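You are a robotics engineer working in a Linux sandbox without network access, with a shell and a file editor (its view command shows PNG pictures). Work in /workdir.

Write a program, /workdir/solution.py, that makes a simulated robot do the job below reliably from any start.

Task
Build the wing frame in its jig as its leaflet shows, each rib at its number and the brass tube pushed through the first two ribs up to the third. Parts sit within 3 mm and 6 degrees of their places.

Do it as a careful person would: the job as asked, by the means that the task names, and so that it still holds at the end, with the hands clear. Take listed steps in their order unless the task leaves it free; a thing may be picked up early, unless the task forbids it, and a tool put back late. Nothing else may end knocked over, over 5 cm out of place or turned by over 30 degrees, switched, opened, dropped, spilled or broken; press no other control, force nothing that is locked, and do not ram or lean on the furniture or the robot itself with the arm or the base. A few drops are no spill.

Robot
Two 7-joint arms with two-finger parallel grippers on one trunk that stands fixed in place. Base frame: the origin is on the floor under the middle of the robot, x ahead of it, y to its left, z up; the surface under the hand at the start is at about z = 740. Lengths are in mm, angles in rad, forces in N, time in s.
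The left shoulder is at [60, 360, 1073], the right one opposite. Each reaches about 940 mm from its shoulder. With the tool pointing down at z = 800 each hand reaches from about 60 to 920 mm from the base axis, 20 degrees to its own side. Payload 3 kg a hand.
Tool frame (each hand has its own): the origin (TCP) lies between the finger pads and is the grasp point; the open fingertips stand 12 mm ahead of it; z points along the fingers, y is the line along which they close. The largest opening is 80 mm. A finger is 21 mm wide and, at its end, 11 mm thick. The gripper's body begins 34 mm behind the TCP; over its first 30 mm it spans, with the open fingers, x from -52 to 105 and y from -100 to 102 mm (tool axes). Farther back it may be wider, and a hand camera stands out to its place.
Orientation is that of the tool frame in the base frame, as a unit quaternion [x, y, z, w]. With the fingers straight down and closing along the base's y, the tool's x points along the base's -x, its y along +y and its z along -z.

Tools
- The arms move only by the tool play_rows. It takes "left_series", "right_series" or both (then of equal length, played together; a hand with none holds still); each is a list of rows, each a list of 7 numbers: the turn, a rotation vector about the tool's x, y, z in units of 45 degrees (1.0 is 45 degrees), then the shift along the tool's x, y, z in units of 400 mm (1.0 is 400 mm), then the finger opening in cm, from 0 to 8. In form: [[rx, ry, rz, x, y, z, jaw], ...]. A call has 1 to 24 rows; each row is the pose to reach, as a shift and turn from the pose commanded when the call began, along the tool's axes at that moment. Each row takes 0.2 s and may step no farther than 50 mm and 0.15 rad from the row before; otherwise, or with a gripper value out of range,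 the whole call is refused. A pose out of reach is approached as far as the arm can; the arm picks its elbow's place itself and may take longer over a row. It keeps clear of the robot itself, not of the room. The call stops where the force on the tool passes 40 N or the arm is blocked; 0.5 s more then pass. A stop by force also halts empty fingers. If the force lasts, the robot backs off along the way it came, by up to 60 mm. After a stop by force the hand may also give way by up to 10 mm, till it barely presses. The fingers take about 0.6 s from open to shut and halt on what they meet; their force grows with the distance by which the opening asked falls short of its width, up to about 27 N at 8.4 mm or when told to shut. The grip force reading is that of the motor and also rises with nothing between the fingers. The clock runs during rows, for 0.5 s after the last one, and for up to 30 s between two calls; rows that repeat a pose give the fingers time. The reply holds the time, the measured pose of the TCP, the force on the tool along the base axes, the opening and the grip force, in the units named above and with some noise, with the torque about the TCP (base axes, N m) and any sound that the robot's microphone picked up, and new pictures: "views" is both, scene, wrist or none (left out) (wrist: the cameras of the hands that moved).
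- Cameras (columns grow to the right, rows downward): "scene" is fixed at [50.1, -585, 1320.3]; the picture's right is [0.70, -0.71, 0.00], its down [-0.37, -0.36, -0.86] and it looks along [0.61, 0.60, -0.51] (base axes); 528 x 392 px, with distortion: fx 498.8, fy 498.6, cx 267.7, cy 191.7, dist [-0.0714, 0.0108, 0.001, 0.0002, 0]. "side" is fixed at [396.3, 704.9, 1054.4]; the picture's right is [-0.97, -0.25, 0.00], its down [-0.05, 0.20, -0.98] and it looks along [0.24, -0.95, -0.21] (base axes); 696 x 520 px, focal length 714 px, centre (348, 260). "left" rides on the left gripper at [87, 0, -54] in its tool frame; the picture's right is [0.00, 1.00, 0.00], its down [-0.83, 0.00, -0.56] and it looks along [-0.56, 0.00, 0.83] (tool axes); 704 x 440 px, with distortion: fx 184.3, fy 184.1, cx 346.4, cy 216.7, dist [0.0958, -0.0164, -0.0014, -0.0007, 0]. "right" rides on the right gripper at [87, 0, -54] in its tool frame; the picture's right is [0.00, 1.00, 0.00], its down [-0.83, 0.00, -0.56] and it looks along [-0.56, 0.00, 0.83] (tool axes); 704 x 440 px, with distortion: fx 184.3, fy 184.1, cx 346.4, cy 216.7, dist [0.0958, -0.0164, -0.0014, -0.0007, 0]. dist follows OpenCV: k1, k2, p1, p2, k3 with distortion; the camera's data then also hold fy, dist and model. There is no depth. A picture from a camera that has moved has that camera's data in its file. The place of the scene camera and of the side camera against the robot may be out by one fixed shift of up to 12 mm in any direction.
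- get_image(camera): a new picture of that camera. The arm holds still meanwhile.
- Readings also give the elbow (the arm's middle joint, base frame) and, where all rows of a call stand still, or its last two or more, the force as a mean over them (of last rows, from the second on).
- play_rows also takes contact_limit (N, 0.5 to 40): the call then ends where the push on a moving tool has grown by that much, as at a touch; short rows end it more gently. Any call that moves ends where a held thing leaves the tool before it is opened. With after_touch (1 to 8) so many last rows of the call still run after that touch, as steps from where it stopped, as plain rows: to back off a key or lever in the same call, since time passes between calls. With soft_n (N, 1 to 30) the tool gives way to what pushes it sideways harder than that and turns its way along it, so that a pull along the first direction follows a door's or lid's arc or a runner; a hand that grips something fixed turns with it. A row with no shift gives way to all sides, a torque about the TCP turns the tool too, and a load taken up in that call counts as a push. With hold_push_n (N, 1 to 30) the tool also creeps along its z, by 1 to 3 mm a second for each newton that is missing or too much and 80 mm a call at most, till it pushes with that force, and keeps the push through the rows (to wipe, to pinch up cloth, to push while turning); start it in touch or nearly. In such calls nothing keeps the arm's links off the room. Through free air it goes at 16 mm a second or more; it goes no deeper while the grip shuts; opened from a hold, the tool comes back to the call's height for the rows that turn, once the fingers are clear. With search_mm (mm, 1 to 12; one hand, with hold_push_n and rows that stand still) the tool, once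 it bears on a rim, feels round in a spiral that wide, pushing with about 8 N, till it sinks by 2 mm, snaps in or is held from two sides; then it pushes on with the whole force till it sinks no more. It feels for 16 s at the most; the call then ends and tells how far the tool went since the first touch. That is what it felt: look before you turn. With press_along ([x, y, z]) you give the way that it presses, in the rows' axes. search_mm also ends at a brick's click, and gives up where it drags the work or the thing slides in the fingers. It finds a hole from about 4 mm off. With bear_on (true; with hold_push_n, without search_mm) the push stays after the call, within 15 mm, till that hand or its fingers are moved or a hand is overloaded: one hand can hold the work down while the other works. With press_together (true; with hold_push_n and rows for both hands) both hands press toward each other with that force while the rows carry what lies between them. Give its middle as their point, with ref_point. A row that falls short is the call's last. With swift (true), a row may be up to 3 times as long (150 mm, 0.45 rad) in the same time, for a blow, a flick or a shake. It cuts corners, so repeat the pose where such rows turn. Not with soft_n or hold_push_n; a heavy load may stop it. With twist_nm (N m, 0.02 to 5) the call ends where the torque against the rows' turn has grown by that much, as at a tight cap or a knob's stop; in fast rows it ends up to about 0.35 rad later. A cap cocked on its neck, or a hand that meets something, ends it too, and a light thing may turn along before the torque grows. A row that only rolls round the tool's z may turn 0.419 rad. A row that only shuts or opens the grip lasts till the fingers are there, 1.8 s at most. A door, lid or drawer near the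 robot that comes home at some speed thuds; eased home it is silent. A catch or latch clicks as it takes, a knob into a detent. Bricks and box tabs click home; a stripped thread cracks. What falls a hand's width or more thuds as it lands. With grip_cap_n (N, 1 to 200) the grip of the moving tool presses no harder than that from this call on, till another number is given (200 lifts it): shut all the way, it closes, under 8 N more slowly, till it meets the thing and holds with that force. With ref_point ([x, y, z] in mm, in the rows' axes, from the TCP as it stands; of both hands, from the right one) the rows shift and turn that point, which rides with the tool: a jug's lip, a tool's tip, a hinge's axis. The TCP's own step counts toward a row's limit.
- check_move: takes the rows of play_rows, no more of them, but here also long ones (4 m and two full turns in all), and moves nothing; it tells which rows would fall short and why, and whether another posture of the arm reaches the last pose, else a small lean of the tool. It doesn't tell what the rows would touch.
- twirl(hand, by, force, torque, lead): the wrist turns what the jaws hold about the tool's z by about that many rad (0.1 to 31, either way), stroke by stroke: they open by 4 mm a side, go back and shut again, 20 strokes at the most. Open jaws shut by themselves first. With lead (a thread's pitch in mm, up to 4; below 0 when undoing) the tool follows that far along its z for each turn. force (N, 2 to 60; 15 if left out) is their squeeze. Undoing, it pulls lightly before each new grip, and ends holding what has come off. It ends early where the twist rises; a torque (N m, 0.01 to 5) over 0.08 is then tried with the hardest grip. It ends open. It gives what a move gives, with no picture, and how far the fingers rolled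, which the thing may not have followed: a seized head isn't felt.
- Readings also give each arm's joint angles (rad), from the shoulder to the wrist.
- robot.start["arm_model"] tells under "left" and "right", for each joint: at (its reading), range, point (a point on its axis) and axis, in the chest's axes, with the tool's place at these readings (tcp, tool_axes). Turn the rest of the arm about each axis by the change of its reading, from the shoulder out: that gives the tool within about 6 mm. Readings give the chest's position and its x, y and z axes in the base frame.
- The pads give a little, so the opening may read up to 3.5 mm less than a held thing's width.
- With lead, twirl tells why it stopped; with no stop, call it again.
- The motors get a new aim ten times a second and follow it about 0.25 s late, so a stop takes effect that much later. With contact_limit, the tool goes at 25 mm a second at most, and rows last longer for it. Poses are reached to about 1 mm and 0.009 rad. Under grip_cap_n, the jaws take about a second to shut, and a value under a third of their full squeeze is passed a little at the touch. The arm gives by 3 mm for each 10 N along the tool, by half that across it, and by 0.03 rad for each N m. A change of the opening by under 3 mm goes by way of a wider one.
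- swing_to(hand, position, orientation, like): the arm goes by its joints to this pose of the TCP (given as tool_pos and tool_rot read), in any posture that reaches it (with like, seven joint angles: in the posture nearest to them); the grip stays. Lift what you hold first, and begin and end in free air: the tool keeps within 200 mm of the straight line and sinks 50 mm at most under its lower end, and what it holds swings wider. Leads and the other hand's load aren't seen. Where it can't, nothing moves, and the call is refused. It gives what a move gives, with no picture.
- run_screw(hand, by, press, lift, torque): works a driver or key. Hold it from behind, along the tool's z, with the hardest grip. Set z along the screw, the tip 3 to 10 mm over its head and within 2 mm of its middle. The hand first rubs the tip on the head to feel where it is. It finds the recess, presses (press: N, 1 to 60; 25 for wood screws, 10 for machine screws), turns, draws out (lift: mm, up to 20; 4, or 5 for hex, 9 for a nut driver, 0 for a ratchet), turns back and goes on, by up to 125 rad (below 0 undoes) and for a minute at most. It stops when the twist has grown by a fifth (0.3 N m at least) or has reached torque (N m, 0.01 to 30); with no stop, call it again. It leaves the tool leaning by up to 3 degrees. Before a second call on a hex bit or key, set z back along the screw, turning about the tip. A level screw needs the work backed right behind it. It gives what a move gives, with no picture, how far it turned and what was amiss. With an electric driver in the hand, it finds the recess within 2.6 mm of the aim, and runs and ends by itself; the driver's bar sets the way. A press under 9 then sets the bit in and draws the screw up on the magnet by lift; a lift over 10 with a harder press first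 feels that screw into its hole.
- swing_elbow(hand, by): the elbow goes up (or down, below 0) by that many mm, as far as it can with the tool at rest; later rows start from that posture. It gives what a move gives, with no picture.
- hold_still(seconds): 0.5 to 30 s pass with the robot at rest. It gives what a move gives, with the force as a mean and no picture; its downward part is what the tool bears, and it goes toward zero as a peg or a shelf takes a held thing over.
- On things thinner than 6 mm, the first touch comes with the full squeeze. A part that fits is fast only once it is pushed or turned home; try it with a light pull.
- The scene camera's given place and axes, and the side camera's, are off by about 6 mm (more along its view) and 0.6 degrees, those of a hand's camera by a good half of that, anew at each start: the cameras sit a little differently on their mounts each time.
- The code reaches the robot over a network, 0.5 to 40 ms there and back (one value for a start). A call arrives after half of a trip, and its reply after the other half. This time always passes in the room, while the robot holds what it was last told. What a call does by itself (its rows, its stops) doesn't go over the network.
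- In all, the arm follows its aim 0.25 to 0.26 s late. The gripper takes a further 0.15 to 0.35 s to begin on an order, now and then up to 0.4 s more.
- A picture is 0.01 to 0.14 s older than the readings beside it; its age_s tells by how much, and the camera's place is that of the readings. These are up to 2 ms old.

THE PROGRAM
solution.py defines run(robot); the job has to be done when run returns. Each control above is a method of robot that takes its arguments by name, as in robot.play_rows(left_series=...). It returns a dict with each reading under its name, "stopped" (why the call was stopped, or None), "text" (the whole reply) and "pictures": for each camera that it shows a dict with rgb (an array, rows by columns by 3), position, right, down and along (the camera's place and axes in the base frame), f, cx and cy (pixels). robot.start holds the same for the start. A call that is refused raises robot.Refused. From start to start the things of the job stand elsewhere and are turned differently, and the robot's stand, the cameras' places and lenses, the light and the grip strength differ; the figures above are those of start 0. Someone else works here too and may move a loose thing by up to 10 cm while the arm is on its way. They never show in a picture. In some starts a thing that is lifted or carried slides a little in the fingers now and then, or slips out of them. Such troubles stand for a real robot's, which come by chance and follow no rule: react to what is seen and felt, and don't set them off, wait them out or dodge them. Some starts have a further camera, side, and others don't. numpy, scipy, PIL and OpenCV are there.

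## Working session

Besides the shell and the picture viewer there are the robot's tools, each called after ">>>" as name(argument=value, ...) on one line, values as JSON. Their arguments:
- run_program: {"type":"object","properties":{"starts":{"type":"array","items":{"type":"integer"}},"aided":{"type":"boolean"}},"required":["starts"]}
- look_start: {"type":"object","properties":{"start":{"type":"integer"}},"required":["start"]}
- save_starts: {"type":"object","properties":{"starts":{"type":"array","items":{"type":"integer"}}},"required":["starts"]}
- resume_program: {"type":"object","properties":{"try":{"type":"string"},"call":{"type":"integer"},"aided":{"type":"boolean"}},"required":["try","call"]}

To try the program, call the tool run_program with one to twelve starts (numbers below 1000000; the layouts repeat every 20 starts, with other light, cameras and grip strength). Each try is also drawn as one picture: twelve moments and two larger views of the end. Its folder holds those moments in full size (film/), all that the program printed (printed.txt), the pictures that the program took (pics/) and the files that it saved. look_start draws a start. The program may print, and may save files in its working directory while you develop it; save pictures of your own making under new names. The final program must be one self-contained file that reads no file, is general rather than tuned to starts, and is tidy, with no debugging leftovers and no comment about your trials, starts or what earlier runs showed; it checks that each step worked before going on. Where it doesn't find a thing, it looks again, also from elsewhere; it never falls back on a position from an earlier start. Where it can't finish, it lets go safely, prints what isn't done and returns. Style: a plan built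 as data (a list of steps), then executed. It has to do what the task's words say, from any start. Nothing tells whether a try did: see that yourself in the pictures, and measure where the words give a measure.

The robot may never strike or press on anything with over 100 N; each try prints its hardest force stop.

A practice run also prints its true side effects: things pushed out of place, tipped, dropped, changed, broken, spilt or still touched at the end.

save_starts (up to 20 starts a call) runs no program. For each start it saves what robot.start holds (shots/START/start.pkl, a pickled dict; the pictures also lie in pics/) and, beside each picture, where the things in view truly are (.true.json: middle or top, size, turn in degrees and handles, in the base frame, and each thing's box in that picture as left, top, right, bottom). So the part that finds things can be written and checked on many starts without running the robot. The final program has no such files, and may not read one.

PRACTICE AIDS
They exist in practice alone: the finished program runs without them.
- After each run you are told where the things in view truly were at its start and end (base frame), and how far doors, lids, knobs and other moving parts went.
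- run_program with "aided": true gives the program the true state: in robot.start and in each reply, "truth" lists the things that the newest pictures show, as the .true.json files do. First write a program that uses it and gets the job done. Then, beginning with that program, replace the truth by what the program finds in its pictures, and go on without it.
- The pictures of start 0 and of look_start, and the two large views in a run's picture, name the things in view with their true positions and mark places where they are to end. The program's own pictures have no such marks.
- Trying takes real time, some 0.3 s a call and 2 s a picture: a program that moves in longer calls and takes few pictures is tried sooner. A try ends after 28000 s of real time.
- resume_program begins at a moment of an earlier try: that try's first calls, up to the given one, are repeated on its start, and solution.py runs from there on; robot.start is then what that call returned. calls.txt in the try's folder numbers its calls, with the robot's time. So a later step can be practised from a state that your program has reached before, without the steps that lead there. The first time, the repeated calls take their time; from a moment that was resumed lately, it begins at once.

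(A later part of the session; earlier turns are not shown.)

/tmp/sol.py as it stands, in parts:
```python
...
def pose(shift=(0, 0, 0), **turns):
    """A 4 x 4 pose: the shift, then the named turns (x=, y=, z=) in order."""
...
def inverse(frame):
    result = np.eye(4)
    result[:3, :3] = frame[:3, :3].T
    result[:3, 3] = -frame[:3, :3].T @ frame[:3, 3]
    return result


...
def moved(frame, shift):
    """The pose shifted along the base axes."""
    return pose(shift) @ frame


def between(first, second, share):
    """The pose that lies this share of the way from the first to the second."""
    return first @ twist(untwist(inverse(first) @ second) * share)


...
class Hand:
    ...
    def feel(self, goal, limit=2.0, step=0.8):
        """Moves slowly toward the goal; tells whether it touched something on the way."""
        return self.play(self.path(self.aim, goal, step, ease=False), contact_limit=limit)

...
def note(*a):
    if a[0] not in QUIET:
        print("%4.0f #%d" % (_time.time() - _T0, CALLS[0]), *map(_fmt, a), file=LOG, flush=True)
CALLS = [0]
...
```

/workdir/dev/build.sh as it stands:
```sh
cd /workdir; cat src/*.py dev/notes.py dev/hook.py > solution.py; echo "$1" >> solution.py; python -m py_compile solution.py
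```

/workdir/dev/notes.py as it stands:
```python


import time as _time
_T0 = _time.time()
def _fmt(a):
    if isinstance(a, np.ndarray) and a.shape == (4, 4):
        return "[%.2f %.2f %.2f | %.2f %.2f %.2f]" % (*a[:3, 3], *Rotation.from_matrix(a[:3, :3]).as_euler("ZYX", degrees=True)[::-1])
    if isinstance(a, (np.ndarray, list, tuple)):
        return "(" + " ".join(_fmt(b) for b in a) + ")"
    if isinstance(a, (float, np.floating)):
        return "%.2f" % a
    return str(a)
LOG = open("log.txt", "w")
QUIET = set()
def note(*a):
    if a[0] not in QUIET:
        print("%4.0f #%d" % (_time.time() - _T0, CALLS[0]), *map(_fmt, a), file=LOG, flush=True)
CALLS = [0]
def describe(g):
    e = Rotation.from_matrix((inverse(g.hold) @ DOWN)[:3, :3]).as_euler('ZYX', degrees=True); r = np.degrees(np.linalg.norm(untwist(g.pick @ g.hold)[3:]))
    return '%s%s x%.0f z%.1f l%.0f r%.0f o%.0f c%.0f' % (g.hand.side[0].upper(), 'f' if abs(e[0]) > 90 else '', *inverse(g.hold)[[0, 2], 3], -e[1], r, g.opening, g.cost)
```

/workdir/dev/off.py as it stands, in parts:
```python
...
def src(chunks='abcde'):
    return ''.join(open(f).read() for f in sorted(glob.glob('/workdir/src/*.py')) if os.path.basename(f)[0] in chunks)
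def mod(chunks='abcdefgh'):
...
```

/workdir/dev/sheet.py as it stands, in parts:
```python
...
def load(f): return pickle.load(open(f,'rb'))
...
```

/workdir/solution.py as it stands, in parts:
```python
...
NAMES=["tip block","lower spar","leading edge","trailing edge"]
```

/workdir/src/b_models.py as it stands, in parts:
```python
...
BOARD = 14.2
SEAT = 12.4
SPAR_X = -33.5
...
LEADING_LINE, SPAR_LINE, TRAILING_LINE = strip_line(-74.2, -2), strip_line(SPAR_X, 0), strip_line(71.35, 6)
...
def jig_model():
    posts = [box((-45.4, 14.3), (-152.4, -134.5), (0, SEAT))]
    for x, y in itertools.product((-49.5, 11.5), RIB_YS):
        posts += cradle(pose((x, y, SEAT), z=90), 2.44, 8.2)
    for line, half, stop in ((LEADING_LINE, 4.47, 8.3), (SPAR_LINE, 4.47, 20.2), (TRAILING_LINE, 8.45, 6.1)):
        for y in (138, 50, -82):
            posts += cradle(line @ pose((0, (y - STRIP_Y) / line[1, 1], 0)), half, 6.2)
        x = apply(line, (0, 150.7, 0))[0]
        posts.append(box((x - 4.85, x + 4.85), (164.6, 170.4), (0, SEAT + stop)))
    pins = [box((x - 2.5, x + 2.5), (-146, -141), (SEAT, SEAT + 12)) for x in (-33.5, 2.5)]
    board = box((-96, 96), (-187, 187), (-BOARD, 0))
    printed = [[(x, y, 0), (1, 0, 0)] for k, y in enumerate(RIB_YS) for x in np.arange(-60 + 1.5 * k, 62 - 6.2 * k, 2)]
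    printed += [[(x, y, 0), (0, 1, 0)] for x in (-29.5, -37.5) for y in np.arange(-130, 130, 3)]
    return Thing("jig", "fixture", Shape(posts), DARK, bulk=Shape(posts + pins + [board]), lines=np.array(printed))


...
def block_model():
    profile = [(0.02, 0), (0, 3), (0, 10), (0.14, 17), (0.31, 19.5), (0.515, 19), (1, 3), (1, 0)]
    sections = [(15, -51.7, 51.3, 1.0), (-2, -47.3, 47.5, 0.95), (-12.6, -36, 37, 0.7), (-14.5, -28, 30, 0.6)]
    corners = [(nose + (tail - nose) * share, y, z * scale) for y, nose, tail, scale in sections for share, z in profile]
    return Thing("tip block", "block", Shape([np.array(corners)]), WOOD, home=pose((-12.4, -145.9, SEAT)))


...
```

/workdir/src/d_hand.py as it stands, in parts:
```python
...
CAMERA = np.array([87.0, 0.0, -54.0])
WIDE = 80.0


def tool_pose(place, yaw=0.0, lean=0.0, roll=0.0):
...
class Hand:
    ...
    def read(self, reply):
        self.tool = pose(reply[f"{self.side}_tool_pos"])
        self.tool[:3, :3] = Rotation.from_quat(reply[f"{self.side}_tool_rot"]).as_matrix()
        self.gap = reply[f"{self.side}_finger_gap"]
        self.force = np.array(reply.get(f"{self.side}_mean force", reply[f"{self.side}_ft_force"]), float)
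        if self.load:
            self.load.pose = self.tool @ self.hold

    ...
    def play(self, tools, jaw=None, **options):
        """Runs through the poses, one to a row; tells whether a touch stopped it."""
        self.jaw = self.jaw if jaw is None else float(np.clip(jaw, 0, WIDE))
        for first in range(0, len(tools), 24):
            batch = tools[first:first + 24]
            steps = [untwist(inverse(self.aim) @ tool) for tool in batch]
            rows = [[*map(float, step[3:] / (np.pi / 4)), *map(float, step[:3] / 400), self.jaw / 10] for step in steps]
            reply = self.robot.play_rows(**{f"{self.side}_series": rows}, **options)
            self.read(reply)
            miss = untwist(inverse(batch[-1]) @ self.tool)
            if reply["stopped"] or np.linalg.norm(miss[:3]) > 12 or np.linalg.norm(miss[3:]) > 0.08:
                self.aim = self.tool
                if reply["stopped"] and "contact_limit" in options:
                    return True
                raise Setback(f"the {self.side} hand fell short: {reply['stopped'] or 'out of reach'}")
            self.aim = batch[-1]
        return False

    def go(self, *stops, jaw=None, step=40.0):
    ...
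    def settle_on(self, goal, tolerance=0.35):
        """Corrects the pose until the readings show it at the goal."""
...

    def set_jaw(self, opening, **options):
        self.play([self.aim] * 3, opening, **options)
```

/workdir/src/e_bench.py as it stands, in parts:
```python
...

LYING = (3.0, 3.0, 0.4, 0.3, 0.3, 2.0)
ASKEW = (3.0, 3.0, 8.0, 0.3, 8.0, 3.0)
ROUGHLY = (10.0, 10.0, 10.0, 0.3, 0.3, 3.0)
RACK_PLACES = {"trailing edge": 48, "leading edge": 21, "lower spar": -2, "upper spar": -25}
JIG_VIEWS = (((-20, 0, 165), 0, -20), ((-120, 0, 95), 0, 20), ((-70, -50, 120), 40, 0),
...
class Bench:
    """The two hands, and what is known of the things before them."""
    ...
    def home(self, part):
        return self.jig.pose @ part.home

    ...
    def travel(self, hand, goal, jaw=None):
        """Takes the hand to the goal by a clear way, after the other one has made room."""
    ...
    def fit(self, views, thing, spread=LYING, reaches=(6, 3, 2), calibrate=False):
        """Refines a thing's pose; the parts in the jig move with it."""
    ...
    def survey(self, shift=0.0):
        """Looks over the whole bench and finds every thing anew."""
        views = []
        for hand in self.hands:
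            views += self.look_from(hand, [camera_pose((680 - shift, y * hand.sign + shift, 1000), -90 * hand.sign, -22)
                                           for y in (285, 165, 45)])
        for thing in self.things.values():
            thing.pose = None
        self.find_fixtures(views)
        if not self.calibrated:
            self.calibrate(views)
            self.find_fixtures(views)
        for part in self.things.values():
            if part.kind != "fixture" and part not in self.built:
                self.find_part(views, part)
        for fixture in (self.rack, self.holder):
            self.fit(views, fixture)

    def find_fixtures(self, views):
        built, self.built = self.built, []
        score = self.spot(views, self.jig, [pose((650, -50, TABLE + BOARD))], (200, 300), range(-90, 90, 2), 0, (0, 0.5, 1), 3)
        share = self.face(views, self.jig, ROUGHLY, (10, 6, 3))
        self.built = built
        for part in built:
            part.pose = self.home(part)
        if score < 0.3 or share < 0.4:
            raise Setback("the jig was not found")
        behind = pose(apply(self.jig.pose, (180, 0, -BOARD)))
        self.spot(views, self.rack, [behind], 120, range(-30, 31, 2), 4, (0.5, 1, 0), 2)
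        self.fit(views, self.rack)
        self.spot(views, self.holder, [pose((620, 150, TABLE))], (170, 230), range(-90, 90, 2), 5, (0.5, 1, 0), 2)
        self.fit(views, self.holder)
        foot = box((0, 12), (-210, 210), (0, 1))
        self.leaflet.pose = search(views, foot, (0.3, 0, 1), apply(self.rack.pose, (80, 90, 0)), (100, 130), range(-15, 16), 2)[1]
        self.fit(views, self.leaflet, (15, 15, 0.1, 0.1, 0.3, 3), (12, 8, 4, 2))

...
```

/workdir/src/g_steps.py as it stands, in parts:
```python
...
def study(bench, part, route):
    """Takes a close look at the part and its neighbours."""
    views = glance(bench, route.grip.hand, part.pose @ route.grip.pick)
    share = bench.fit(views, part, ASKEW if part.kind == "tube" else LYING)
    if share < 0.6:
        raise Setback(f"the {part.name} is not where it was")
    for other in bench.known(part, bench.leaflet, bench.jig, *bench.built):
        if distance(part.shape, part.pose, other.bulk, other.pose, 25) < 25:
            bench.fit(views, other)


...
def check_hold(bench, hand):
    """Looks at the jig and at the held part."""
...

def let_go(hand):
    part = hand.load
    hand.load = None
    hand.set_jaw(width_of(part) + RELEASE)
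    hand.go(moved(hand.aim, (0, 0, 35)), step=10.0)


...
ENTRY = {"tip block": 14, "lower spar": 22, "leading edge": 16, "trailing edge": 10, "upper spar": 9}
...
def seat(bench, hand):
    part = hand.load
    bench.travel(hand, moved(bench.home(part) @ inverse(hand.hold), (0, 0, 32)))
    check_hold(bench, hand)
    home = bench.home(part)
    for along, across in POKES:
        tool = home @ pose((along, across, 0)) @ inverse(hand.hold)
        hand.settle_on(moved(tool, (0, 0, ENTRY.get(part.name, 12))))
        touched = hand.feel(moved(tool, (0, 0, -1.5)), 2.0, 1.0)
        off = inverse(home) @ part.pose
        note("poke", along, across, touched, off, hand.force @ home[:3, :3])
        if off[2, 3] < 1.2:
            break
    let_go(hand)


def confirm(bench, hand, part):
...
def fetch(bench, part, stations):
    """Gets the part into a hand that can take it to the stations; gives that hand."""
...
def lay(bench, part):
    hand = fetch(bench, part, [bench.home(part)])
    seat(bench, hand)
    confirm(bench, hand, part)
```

```bash
cd /workdir && python - <<'E'
def sub(f,a,b,n=1):
    s=open(f).read(); assert a in s,(f,a); open(f,'w').write(s.replace(a,b) if n==0 else s.replace(a,b,n))
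f='src/b_models.py'
sub(f,"[(0.02, 0), (0, 3), (0, 10), (0.14, 17), (0.31, 19.5), (0.515, 19), (1, 3), (1, 0)]","[(0.02, 0), (0, 3.4), (0, 10.1), (0.14, 18), (0.31, 19.7), (0.51, 18.4), (1, 2.8), (1, 0)]")
sub(f,"[(15, -51.7, 51.3, 1.0), (-2, -47.3, 47.5, 0.95), (-12.6, -36, 37, 0.7), (-14.5, -28, 30, 0.6)]","[(15, -51.4, 51.7, 1), (-3.1, -47.3, 48.5, 0.95), (-13.5, -36.7, 37.5, 0.7), (-15.1, -29.9, 29.8, 0.59)]")
sub(f,"pose((-12.4, -145.9, SEAT))","pose((-12.8, -145.4, SEAT))")
sub(f,"SEAT = 12.4","SEAT = 12.7"); sub(f,"2.44, 8.2)","2.44, 7.9)"); sub(f,"half, 6.2)","half, 5.9)")
sub(f,"(LEADING_LINE, 4.47, 8.3), (SPAR_LINE, 4.47, 20.2), (TRAILING_LINE, 8.45, 6.1)","(LEADING_LINE, 4.47, 8), (SPAR_LINE, 4.47, 19.9), (TRAILING_LINE, 8.45, 5.8)")
f='src/e_bench.py'
sub(f,'''LYING = (3.0, 3.0, 0.4, 0.3, 0.3, 2.0)
ASKEW = (3.0, 3.0, 8.0, 0.3, 8.0, 3.0)
ROUGHLY = (10.0, 10.0, 10.0, 0.3, 0.3, 3.0)
''','''# How far a thing may be from where it is thought to be: mm along, then degrees about its axes.
STANDING = (10.0, 10.0, 0.005, 0.002, 0.002, 3.0)
LYING = (3.0, 3.0, 0.4, 0.05, 0.02, 2.0)
ASKEW = (3.0, 3.0, 8.0, 0.3, 8.0, 3.0)
''')
sub(f,"self.fit(views, fixture)","self.fit(views, fixture, STANDING)")
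sub(f,"self.fit(views, self.rack)","self.fit(views, self.rack, STANDING)")
sub(f,"self.fit(views, self.holder)","self.fit(views, self.holder, STANDING)")
sub(f,"ROUGHLY","STANDING",0)
sub(f,"(15, 15, 0.1, 0.1, 0.3, 3)","STANDING")
f='src/g_steps.py'
sub(f,"            bench.fit(views, other)\n","            bench.fit(views, other, STANDING if other.kind == \"fixture\" else LYING)\n")
f='src/d_hand.py'
sub(f,'''                self.aim = self.tool
                if reply["stopped"] and "contact_limit" in options:
                    return True
''','''                if reply["stopped"] and "contact_limit" in options:
                    start, way = self.aim[:3, 3], (batch[-1] - self.aim)[:3, 3]
                    self.aim = between(self.aim, batch[-1], (self.tool[:3, 3] - start) @ way / max(way @ way, 1e-6))
                    return True
                self.aim = self.tool
''')
sub(f,'''    def set_jaw(''','''    def press(self, way, force, rows=6):
        """Creeps the given way until the push has that force, giving way to the sides."""
        reply = self.robot.play_rows(**{f"{self.side}_series": [[0, 0, 0, 0, 0, 0, self.jaw / 10]] * rows},
                                     hold_push_n=force, soft_n=1, press_along=[*map(float, way @ self.aim[:3, :3])])
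        self.read(reply)
        self.aim = self.tool
        note("press", reply["text"].split("\\n")[0][:300])

    def set_jaw(''')
E
cat > dev/hook.py <<'E'


import pickle, traceback
class Spy:
    def __init__(self, robot): self.r = robot; self.start = robot.start
    def __getattr__(self, name):
        f = getattr(self.r, name)
        def g(**k):
            CALLS[0] += 1
            rep = f(**k)
            if rep.get("stopped") and "as much as was asked" not in rep["stopped"]: note("stopped", rep["stopped"])
            if "sound" in rep["text"].lower() or "heard" in rep["text"].lower(): note("SOUND", [l for l in rep["text"].split("\n") if "sound" in l.lower() or "heard" in l.lower()])
            return rep
        return g
def save(bench, tag):
    st = dict(poses={n: t.pose for n, t in bench.things.items()}, built=[t.name for t in bench.built], calls=CALLS[0],
              hands=[dict(aim=h.aim, tool=h.tool, gap=h.gap, jaw=h.jaw, mount_error=h.mount_error, hold=h.hold, load=h.load and h.load.name) for h in bench.hands])
    pickle.dump(st, open("state_%d.pkl" % CALLS[0], "wb")); note("STATE", tag)
def restore(robot, path):
    st = pickle.load(open(path, "rb")); spy = Spy(robot)
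    spy.start = {f'{s}_{k}': v for s in ('left', 'right') for k, v in dict(tool_pos=[0, 0, 0], tool_rot=[0, 1, 0, 0], finger_gap=80, ft_force=[0, 0, 0]).items()}
    bench = Bench(spy); CALLS[0] = st["calls"]; bench.calibrated = True
    for n, p in st["poses"].items(): bench.things[n].pose = p
    bench.built = [bench.things[n] for n in st["built"]]
    for h, d in zip(bench.hands, st["hands"]):
        h.__dict__.update(d); h.load = d["load"] and bench.things[d["load"]]
    return bench
_seat = seat
def seat(bench, hand):
    save(bench, "seat " + hand.load.name); return _seat(bench, hand)
RESUME = None
def run(robot):
    bench = restore(robot, RESUME) if RESUME else Bench(Spy(robot))
    try:
        if not RESUME: bench.survey()
        main(bench)
    except Exception:
        note(traceback.format_exc())
    for hand in bench.hands:
        hand.go(moved(hand.aim, (0, 0, 60)))
        bench.travel(hand, hand.rest)
def main(bench):
    for name in NAMES:
        part = bench.things[name]
        if part in bench.built: continue
        holding = [h for h in bench.hands if h.load]
        if holding:
            seat(bench, holding[0]); confirm(bench, holding[0], part); continue
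        save(bench, "lay " + name); lay(bench, part)
E
cat > /tmp/exp.py <<'E'
def main(bench):
    part=bench.things["tip block"]; hand=fetch(bench,part,[bench.home(part)]); save(bench,"held")
    bench.travel(hand, moved(bench.home(part) @ inverse(hand.hold), (0, 0, 32))); check_hold(bench, hand); home=bench.home(part)
    for al,ac,F in ((0,0,3),(1.2,0,3),(0,1.2,3),(-1.5,0,5),(0,-1.5,5),(1.5,1.5,5),(0,0,5)):
        tool = home @ pose((al, ac, 0)) @ inverse(hand.hold)
        hand.settle_on(moved(tool,(0,0,14)))
        note("begin",al,ac,F,inverse(home)@part.pose)
        for k in range(3):
            hand.press(np.array([0,0,-1.]),F,10); note("   ",inverse(home)@part.pose,hand.force)
        hand.go(moved(hand.aim,(0,0,20)),step=5)
    check_hold(bench, hand)
E
sh dev/build.sh "$(cat /tmp/exp.py)"
```

```text
(no output)
```

>>> run_program(starts=[2], aided=true)

```text
start 2: the program ran to its end; ended at 323 s after 176 calls; force stops 0; side effects: wing tip is still touched; picture: runs/014_start2/film.png
truly, at the start (base frame, mm): wing jig middle [539.0, -220.0, 763.0], turned -90.0 degrees; first rib middle [542.0, 94.0, 762.0], turned -16.0 degrees; second rib middle [634.0, 66.0, 762.0], turned -16.0 degrees; third rib middle [479.0, 107.0, 762.0], turned -16.0 degrees; fourth rib middle [571.0, 79.0, 762.0], turned -16.0 degrees; fifth rib middle [447.0, 112.0, 762.0], turned -16.0 degrees; sixth rib middle [601.0, 67.0, 762.0], turned -16.0 degrees; seventh rib middle [508.0, 91.0, 762.0], turned -16.0 degrees; spruce spar middle [700.0, -220.0, 761.0], turned -90.0 degrees; spruce spar middle [723.0, -220.0, 761.0], turned -90.0 degrees; balsa leading edge middle [746.0, -220.0, 763.0], turned -90.0 degrees; balsa trailing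 edge middle [773.0, -220.0, 761.0], turned -90.0 degrees; brass joiner tube middle [677.0, -220.0, 762.0], turned -90.0 degrees; balsa tip block middle [721.0, 39.0, 750.0], turned -15.0 degrees; rib holder middle [538.0, 79.0, 749.0], turned -16.0 degrees; brass nose weight middle [480.0, -520.0, 752.0], turned -90.0 degrees
truly, at the end (base frame, mm): wing jig middle [539.0, -220.0, 763.0], turned -90.0 degrees; first rib middle [542.0, 94.0, 762.0], turned -16.0 degrees; second rib middle [634.0, 66.0, 762.0], turned -16.0 degrees; third rib middle [479.0, 107.0, 762.0], turned -16.0 degrees; fourth rib middle [571.0, 79.0, 762.0], turned -16.0 degrees; fifth rib middle [447.0, 112.0, 762.0], turned -16.0 degrees; sixth rib middle [601.0, 67.0, 762.0], turned -16.0 degrees; seventh rib middle [508.0, 91.0, 762.0], turned -16.0 degrees; spruce spar middle [700.0, -220.0, 761.0], turned -90.0 degrees; spruce spar middle [723.0, -220.0, 761.0], turned -90.0 degrees; balsa leading edge middle [746.0, -220.0, 763.0], turned -90.0 degrees; balsa trailing edge middle [773.0, -220.0, 761.0], turned -90.0 degrees; brass joiner tube middle [677.0, -220.0, 762.0], turned -90.0 degrees; balsa tip block middle [435.0, -470.0, 1003.0], turned -90.0 degrees; brass nose weight middle [480.0, -520.0, 752.0], turned -90.0 degrees; brown mailer right back ear middle [454.0, 430.0, 741.0], turned to 0.0 degrees (shut 90.0, open 0.0)
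truly, parts that move: brown mailer right back ear turns from 90 (shut) to 0 (open) degrees: 0 at the start, 0 to 0 on the way, 0 at the end; brown mailer right outer wall turns from 90 (shut) to 0 (open) degrees: -0 at the start, -0 to -0 on the way, -0 at the end
```

```bash
cd /workdir && cat > dev/log.sh <<'E'
# usage: log.sh run [pattern to drop]
cut -c1-${W:-170} /workdir/runs/$1*/log.txt | grep -v -E "^ *[0-9]+ #[0-9]+ (${2:-spot|fit|face})"
E
sh dev/log.sh 014 | tail -60; grep "fit" runs/014*/log.txt | tail -4
```

```text
  73 #43 mount right [2.51 -0.25 -1.58 | -0.13 -0.13 -0.08]
  73 #43 mount left [2.06 -2.63 -7.19 | -0.24 0.32 -0.14]
  89 #43 rake left 0 1 0 3 15.50
  89 #43 route tip block 12.33 20 False R x-3 z15.0 l0 r0 o42 c3
 115 #51 rake left 0 1 0 3 15.50
 115 #51 route tip block 12.33 20 False R x-3 z15.0 l0 r0 o42 c3
 137 #64 route tip block 3.33 0 False R x-3 z15.0 l0 r0 o42 c3
 154 #74 route tip block 3.33 0 False R x-3 z15.0 l0 r0 o42 c3
 166 #90 gripped tip block 29.40 (-0.05 0.49 -0.49) (-0.13 -0.03 -0.26)
 168 #91 STATE held
 184 #101 begin 0 0 3 [0.12 0.71 13.62 | 0.26 0.22 -0.12]
 186 #102 press time: 208.9
 186 #102     [-0.38 0.32 3.02 | 0.26 0.22 -0.00] (-0.02 -0.21 0.03)
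 188 #103 press time: 211.4
 188 #103     [-0.28 0.19 1.12 | 0.15 0.22 -0.00] (-0.76 -0.04 2.54)
 190 #104 press time: 213.9
 190 #104     [-0.28 0.19 1.12 | 0.15 0.22 -0.00] (-0.61 -0.11 3.07)
 197 #112 begin 1.20 0 3 [1.00 0.59 14.24 | -0.20 -0.12 -0.12]
 199 #113 press time: 225.0
 199 #113     [-0.03 0.39 11.33 | -0.20 -0.01 -0.12] (-1.17 -0.10 1.81)
 202 #114 press time: 227.5
 202 #114     [-0.32 0.60 2.23 | -0.20 -0.01 -0.12] (-0.52 -0.10 0.09)
 204 #115 press time: 230.0
 204 #115     [-0.32 0.50 0.93 | -0.20 -0.01 -0.12] (-0.60 0.00 2.86)
 213 #123 begin 0 1.20 3 [-0.13 0.90 13.73 | 0.15 -0.01 0.23]
 215 #124 press time: 241.0
 215 #124     [0.07 0.99 11.53 | 0.15 -0.01 0.11] (-0.65 -0.47 2.19)
 218 #125 press time: 243.6
 218 #125     [-0.13 0.79 11.23 | 0.15 -0.01 0.11] (-0.78 -0.66 2.68)
 220 #126 press time: 246.1
 220 #126     [-0.33 0.60 6.63 | 0.15 -0.01 0.23] (-0.37 -0.67 1.20)
 228 #134 begin -1.50 0 5 [-1.45 0.28 13.73 | -0.31 0.11 0.23]
 232 #135 press time: 257.3
 232 #135     [-1.25 0.29 0.63 | -0.31 0.11 0.23] (0.07 -0.10 1.54)
 235 #136 press time: 259.9
 235 #136     [-1.25 0.29 0.63 | -0.31 0.11 0.23] (0.58 -0.25 4.81)
 237 #137 press time: 262.4
 237 #137     [-1.22 0.39 0.63 | -0.31 -0.01 0.23] (0.93 -0.33 4.56)
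 245 #144 begin 0 -1.50 5 [0.04 -1.61 14.33 | -0.20 0.11 -0.12]
 248 #145 press time: 272.7
 248 #145     [-0.85 -0.58 7.93 | -0.08 0.11 -0.23] (-0.81 0.88 2.65)
 250 #146 press time: 275.2
 250 #146     [-1.02 -0.41 0.63 | -0.20 -0.01 -0.23] (-0.17 0.58 3.28)
 253 #147 press time: 277.8
 253 #147     [-1.12 -0.41 0.63 | -0.20 -0.01 -0.23] (0.82 0.09 5.17)
 261 #155 begin 1.50 1.50 5 [1.74 1.81 14.63 | -0.08 0.11 -0.23]
 263 #156 press time: 288.8
 263 #156     [1.14 1.61 12.53 | -0.08 0.11 -0.23] (-1.03 -0.11 4.42)
 266 #157 press time: 291.3
 266 #157     [0.64 1.71 12.53 | -0.08 0.11 -0.23] (-1.00 0.10 5.02)
 269 #158 press time: 293.8
 269 #158     [0.74 1.71 12.53 | -0.08 0.11 -0.23] (-0.89 -0.07 4.88)
 277 #166 begin 0 0 5 [0.14 0.31 14.13 | -0.08 0.11 -0.23]
 279 #167 press time: 305.3
 279 #167     [-0.95 0.12 2.73 | -0.08 0.11 -0.23] (-0.90 0.02 1.22)
 282 #168 press time: 307.8
 282 #168     [-0.85 0.02 0.73 | -0.08 0.11 -0.23] (-1.11 0.13 4.07)
 285 #169 press time: 310.3
 285 #169     [-0.85 0.02 0.73 | -0.08 0.11 -0.23] (-1.41 0.04 4.78)
 177 #94 fit jig 1 0.96 [538.07 -220.27 754.27 | -0.03 0.01 0.00] moved [-0.18 0.11 0.07 | -0.03 0.01 -0.01]
 177 #94 fit tip block 1 0.93 [525.26 -365.07 798.15 | 0.19 -0.42 -0.07] moved [0.47 0.02 -0.85 | 0.08 -0.31 0.16]
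 289 #171 fit jig 1 0.96 [537.73 -220.45 754.16 | -0.04 -0.00 -0.12] moved [-0.34 -0.18 -0.11 | -0.00 -0.01 -0.12]
 289 #171 fit tip block 1 0.93 [525.19 -366.19 784.59 | 0.02 -0.27 0.03] moved [0.77 -0.34 -0.99 | 0.13 -0.38 0.26]
```

```bash
cd /workdir && cat > dev/ed.py <<'E'
def sub(f,a,b,n=1):
    import glob
    f=glob.glob('/workdir/src/'+f+'_*.py')[0] if len(f)==1 else f
    s=open(f).read(); assert a in s,(f,a); open(f,'w').write(s.replace(a,b) if n==0 else s.replace(a,b,n))
def cut(f,a,b,new):
    import glob
    f=glob.glob('/workdir/src/'+f+'_*.py')[0] if len(f)==1 else f
    s=open(f).read(); i=s.index(a); j=s.index(b,i+1) if b else len(s); open(f,'w').write(s[:i]+new+s[j:])
E
cd dev; python - <<'E'
from ed import *
cut('d','    def press(','    def set_jaw(','''    def press(self, way, force, far):
        """Creeps along the way, giving to the sides, until it is held up with that force or has gone too far."""
        start = self.tool
        rows = [[0.0] * 6 + [self.jaw / 10]] * 5
        while (self.tool - start)[:3, 3] @ way < far:
            before = self.tool
            self.read(self.robot.play_rows(**{f"{self.side}_series": rows}, hold_push_n=force, soft_n=1,
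                                           press_along=[*map(float, way @ self.aim[:3, :3])]))
            self.aim = self.tool
            note("press", (self.tool - start)[:3, 3], self.force)
            if np.linalg.norm((self.tool - before)[:3, 3]) < 0.25:
                break

''')
cut('g','''        touched = hand.feel(moved(tool, (0, 0, -1.5)), 2.0, 1.0)''','    let_go(hand)\n\n\ndef confirm','''        note("above", inverse(home) @ part.pose)
        hand.press(-UP, 4.5, ENTRY.get(part.name, 12) + 3)
        off = inverse(home) @ part.pose
        note("poke", along, across, off, hand.force @ home[:3, :3])
        if off[2, 3] < 1.8:
            break
''')
sub('d','WIDE = 80.0\n','WIDE = 80.0\nUP = np.array([0.0, 0.0, 1.0])\n')
E
cd ..; sh dev/build.sh 'NAMES=["tip block","lower spar","leading edge","trailing edge",*["rib %d"%k for k in range(1,8)],"upper spar"]; RESUME="/workdir/runs/014_start2/state_91.pkl"'
```

```text
(no output)
```

>>> resume_program(try="runs/014_start2", call=91, aided=true)

```text
start 2: the program ran to its end; ended at 457 s after 163 calls; force stops 0; side effects: none; picture: runs/015_start2/film.png
truly, at the start (base frame, mm): wing jig middle [539.0, -220.0, 763.0], turned -90.0 degrees; first rib middle [542.0, 94.0, 762.0], turned -16.0 degrees; second rib middle [634.0, 66.0, 762.0], turned -16.0 degrees; third rib middle [479.0, 107.0, 762.0], turned -16.0 degrees; fourth rib middle [571.0, 79.0, 762.0], turned -16.0 degrees; fifth rib middle [447.0, 112.0, 762.0], turned -16.0 degrees; sixth rib middle [601.0, 67.0, 762.0], turned -16.0 degrees; seventh rib middle [508.0, 91.0, 762.0], turned -16.0 degrees; spruce spar middle [700.0, -220.0, 761.0], turned -90.0 degrees; spruce spar middle [723.0, -220.0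, 761.0], turned -90.0 degrees; balsa leading edge middle [746.0, -220.0, 763.0], turned -90.0 degrees; balsa trailing edge middle [773.0, -220.0, 761.0], turned -90.0 degrees; brass joiner tube middle [677.0, -220.0, 762.0], turned -90.0 degrees; balsa tip block middle [721.0, 39.0, 750.0], turned -15.0 degrees; rib holder middle [538.0, 79.0, 749.0], turned -16.0 degrees; brass nose weight middle [480.0, -520.0, 752.0], turned -90.0 degrees
truly, at the end (base frame, mm): wing jig middle [539.0, -220.0, 763.0], turned -90.0 degrees; first rib middle [542.0, 94.0, 762.0], turned -16.0 degrees; second rib middle [634.0, 66.0, 762.0], turned -16.0 degrees; third rib middle [479.0, 107.0, 762.0], turned -16.0 degrees; fourth rib middle [571.0, 79.0, 762.0], turned -16.0 degrees; fifth rib middle [447.0, 112.0, 762.0], turned -16.0 degrees; sixth rib middle [601.0, 67.0, 762.0], turned -16.0 degrees; seventh rib middle [508.0, 91.0, 762.0], turned -16.0 degrees; spruce spar middle [699.0, -220.0, 761.0], turned -90.0 degrees; spruce spar middle [505.0, -203.0, 770.0], turned -90.0 degrees; balsa leading edge middle [471.0, -202.0, 772.0], turned -87.0 degrees; balsa trailing edge middle [768.0, -220.0, 761.0], turned -90.0 degrees; brass joiner tube middle [677.0, -220.0, 762.0], turned -90.0 degrees; balsa tip block middle [525.0, -365.0, 777.0], turned -90.0 degrees; brass nose weight middle [480.0, -520.0, 752.0], turned -90.0 degrees; brown mailer right back ear middle [454.0, 430.0, 741.0], turned to 0.0 degrees (shut 90.0, open 0.0)
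truly, parts that move: brown mailer right back ear turns from 90 (shut) to 0 (open) degrees: 0 at the start, 0 to 0 on the way, 0 at the end; brown mailer right outer wall turns from 90 (shut) to 0 (open) degrees: -0 at the start, -0 to -0 on the way, -0 at the end; brown mailer back wall turns from 90 (shut) to 0 (open) degrees: -0 at the start, -0 to -0 on the way, -0 at the end
```

```bash
cd /workdir && sh dev/log.sh 015 'spot|face|press|STATE|fit (rib|stick|jig|[a-z ]* [23] )' | tail -90
```

```text
  87 #94 fit tip block 1 0.93 [525.66 -364.77 798.65 | 0.09 -0.33 0.05] moved [0.68 -0.06 -0.15 | 0.09 -0.22 0.17]
  96 #101 above [0.11 -0.02 14.17 | 0.02 0.23 -0.01]
 100 #104 poke 0 0 [-0.77 -0.21 0.58 | 0.02 0.11 -0.01] (-1.59 0.28 4.58)
 108 #110 PLACED tip block 0.95 [0.47 -0.09 -0.06 | 0.12 0.13 0.32]
 109 #110 route lower spar 21.47 0 False R x-55 z9.5 l0 r6 o11 c21
 121 #117 route lower spar 21.47 0 False R x-55 z9.5 l0 r6 o11 c21
 133 #134 gripped lower spar 7.40 (0.08 0.14 -0.30) (0.05 0.08 0.11)
 141 #138 fit lower spar 1 0.92 [504.74 -204.44 798.17 | 0.13 0.01 89.98] moved [-0.00 0.34 -0.72 | -0.03 -0.31 -0.02]
 147 #145 above [-0.13 -0.68 20.75 | 0.17 0.28 0.05]
 151 #148 poke 0 0 [0.23 -1.08 12.36 | -0.47 -0.04 0.05] (0.03 0.63 4.35)
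 154 #153 above [0.82 0.09 21.36 | 0.01 -0.04 0.05]
 162 #158 poke 1 0 [1.24 0.03 -0.84 | -0.15 -0.04 0.21] (-0.13 0.90 4.64)
 171 #164 PLACED lower spar 0.98 [-1.01 0.56 0.73 | -0.03 -0.24 0.01]
 176 #164 rake right 8 1 -25 7 4.50
 176 #164 route leading edge 25.60 12 False R x-55 z9.5 l0 r15 o19 c17
 189 #170 rake right 8 1 -25 7 4.50
 189 #170 route leading edge 25.40 8 False R x-55 z9.5 l0 r15 o19 c17
 205 #188 route leading edge 17.00 0 False R x-55 z9.5 l0 r15 o19 c17
 219 #194 route leading edge 17.00 0 False R x-55 z9.5 l0 r15 o19 c17
 228 #206 gripped leading edge 7.10 (0.12 0.20 -0.43) (-0.08 0.13 -0.01)
 234 #210 fit leading edge 1 0.92 [470.18 -203.81 798.57 | 0.06 -0.27 92.35] moved [0.29 0.27 -0.19 | -0.03 -0.35 -0.08]
 236 #212 above [0.25 0.18 15.32 | 0.09 0.04 0.20]
 243 #217 poke 0 0 [0.66 0.16 -0.68 | 0.09 0.04 0.20] (-0.25 1.09 5.13)
 249 #223 PLACED leading edge 0.98 [1.07 0.37 0.44 | 2.85 -0.13 0.05]
 256 #223 rake right 16 1 25 3 3.50
 256 #223 route trailing edge 29.80 36 False R x-55 z9.5 l0 r15 o22 c20
 273 #230 rake right 20 1 -25 3 3.50
 273 #230 route trailing edge 29.80 36 False R x-55 z9.5 l0 r15 o22 c20
 288 #249 Traceback (most recent call last):
  File "solution.py", line 1170, in run
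    main(bench)
    ~~~~^^^^^^^
  File "solution.py", line 1183, in main
    save(bench, "lay " + name); lay(bench, part)
                                ~~~^^^^^^^^^^^^^
  File "solution.py", line 1111, in lay
    hand = fetch(bench, part, [bench.home(part)])
  File "solution.py", line 1100, in fetch
    rake(bench, route.rake)
    ~~~~^^^^^^^^^^^^^^^^^^^
  File "solution.py", line 1012, in rake
    raise Setback("the part would not slide")
<run_path>.Setback: the part would not slide
```

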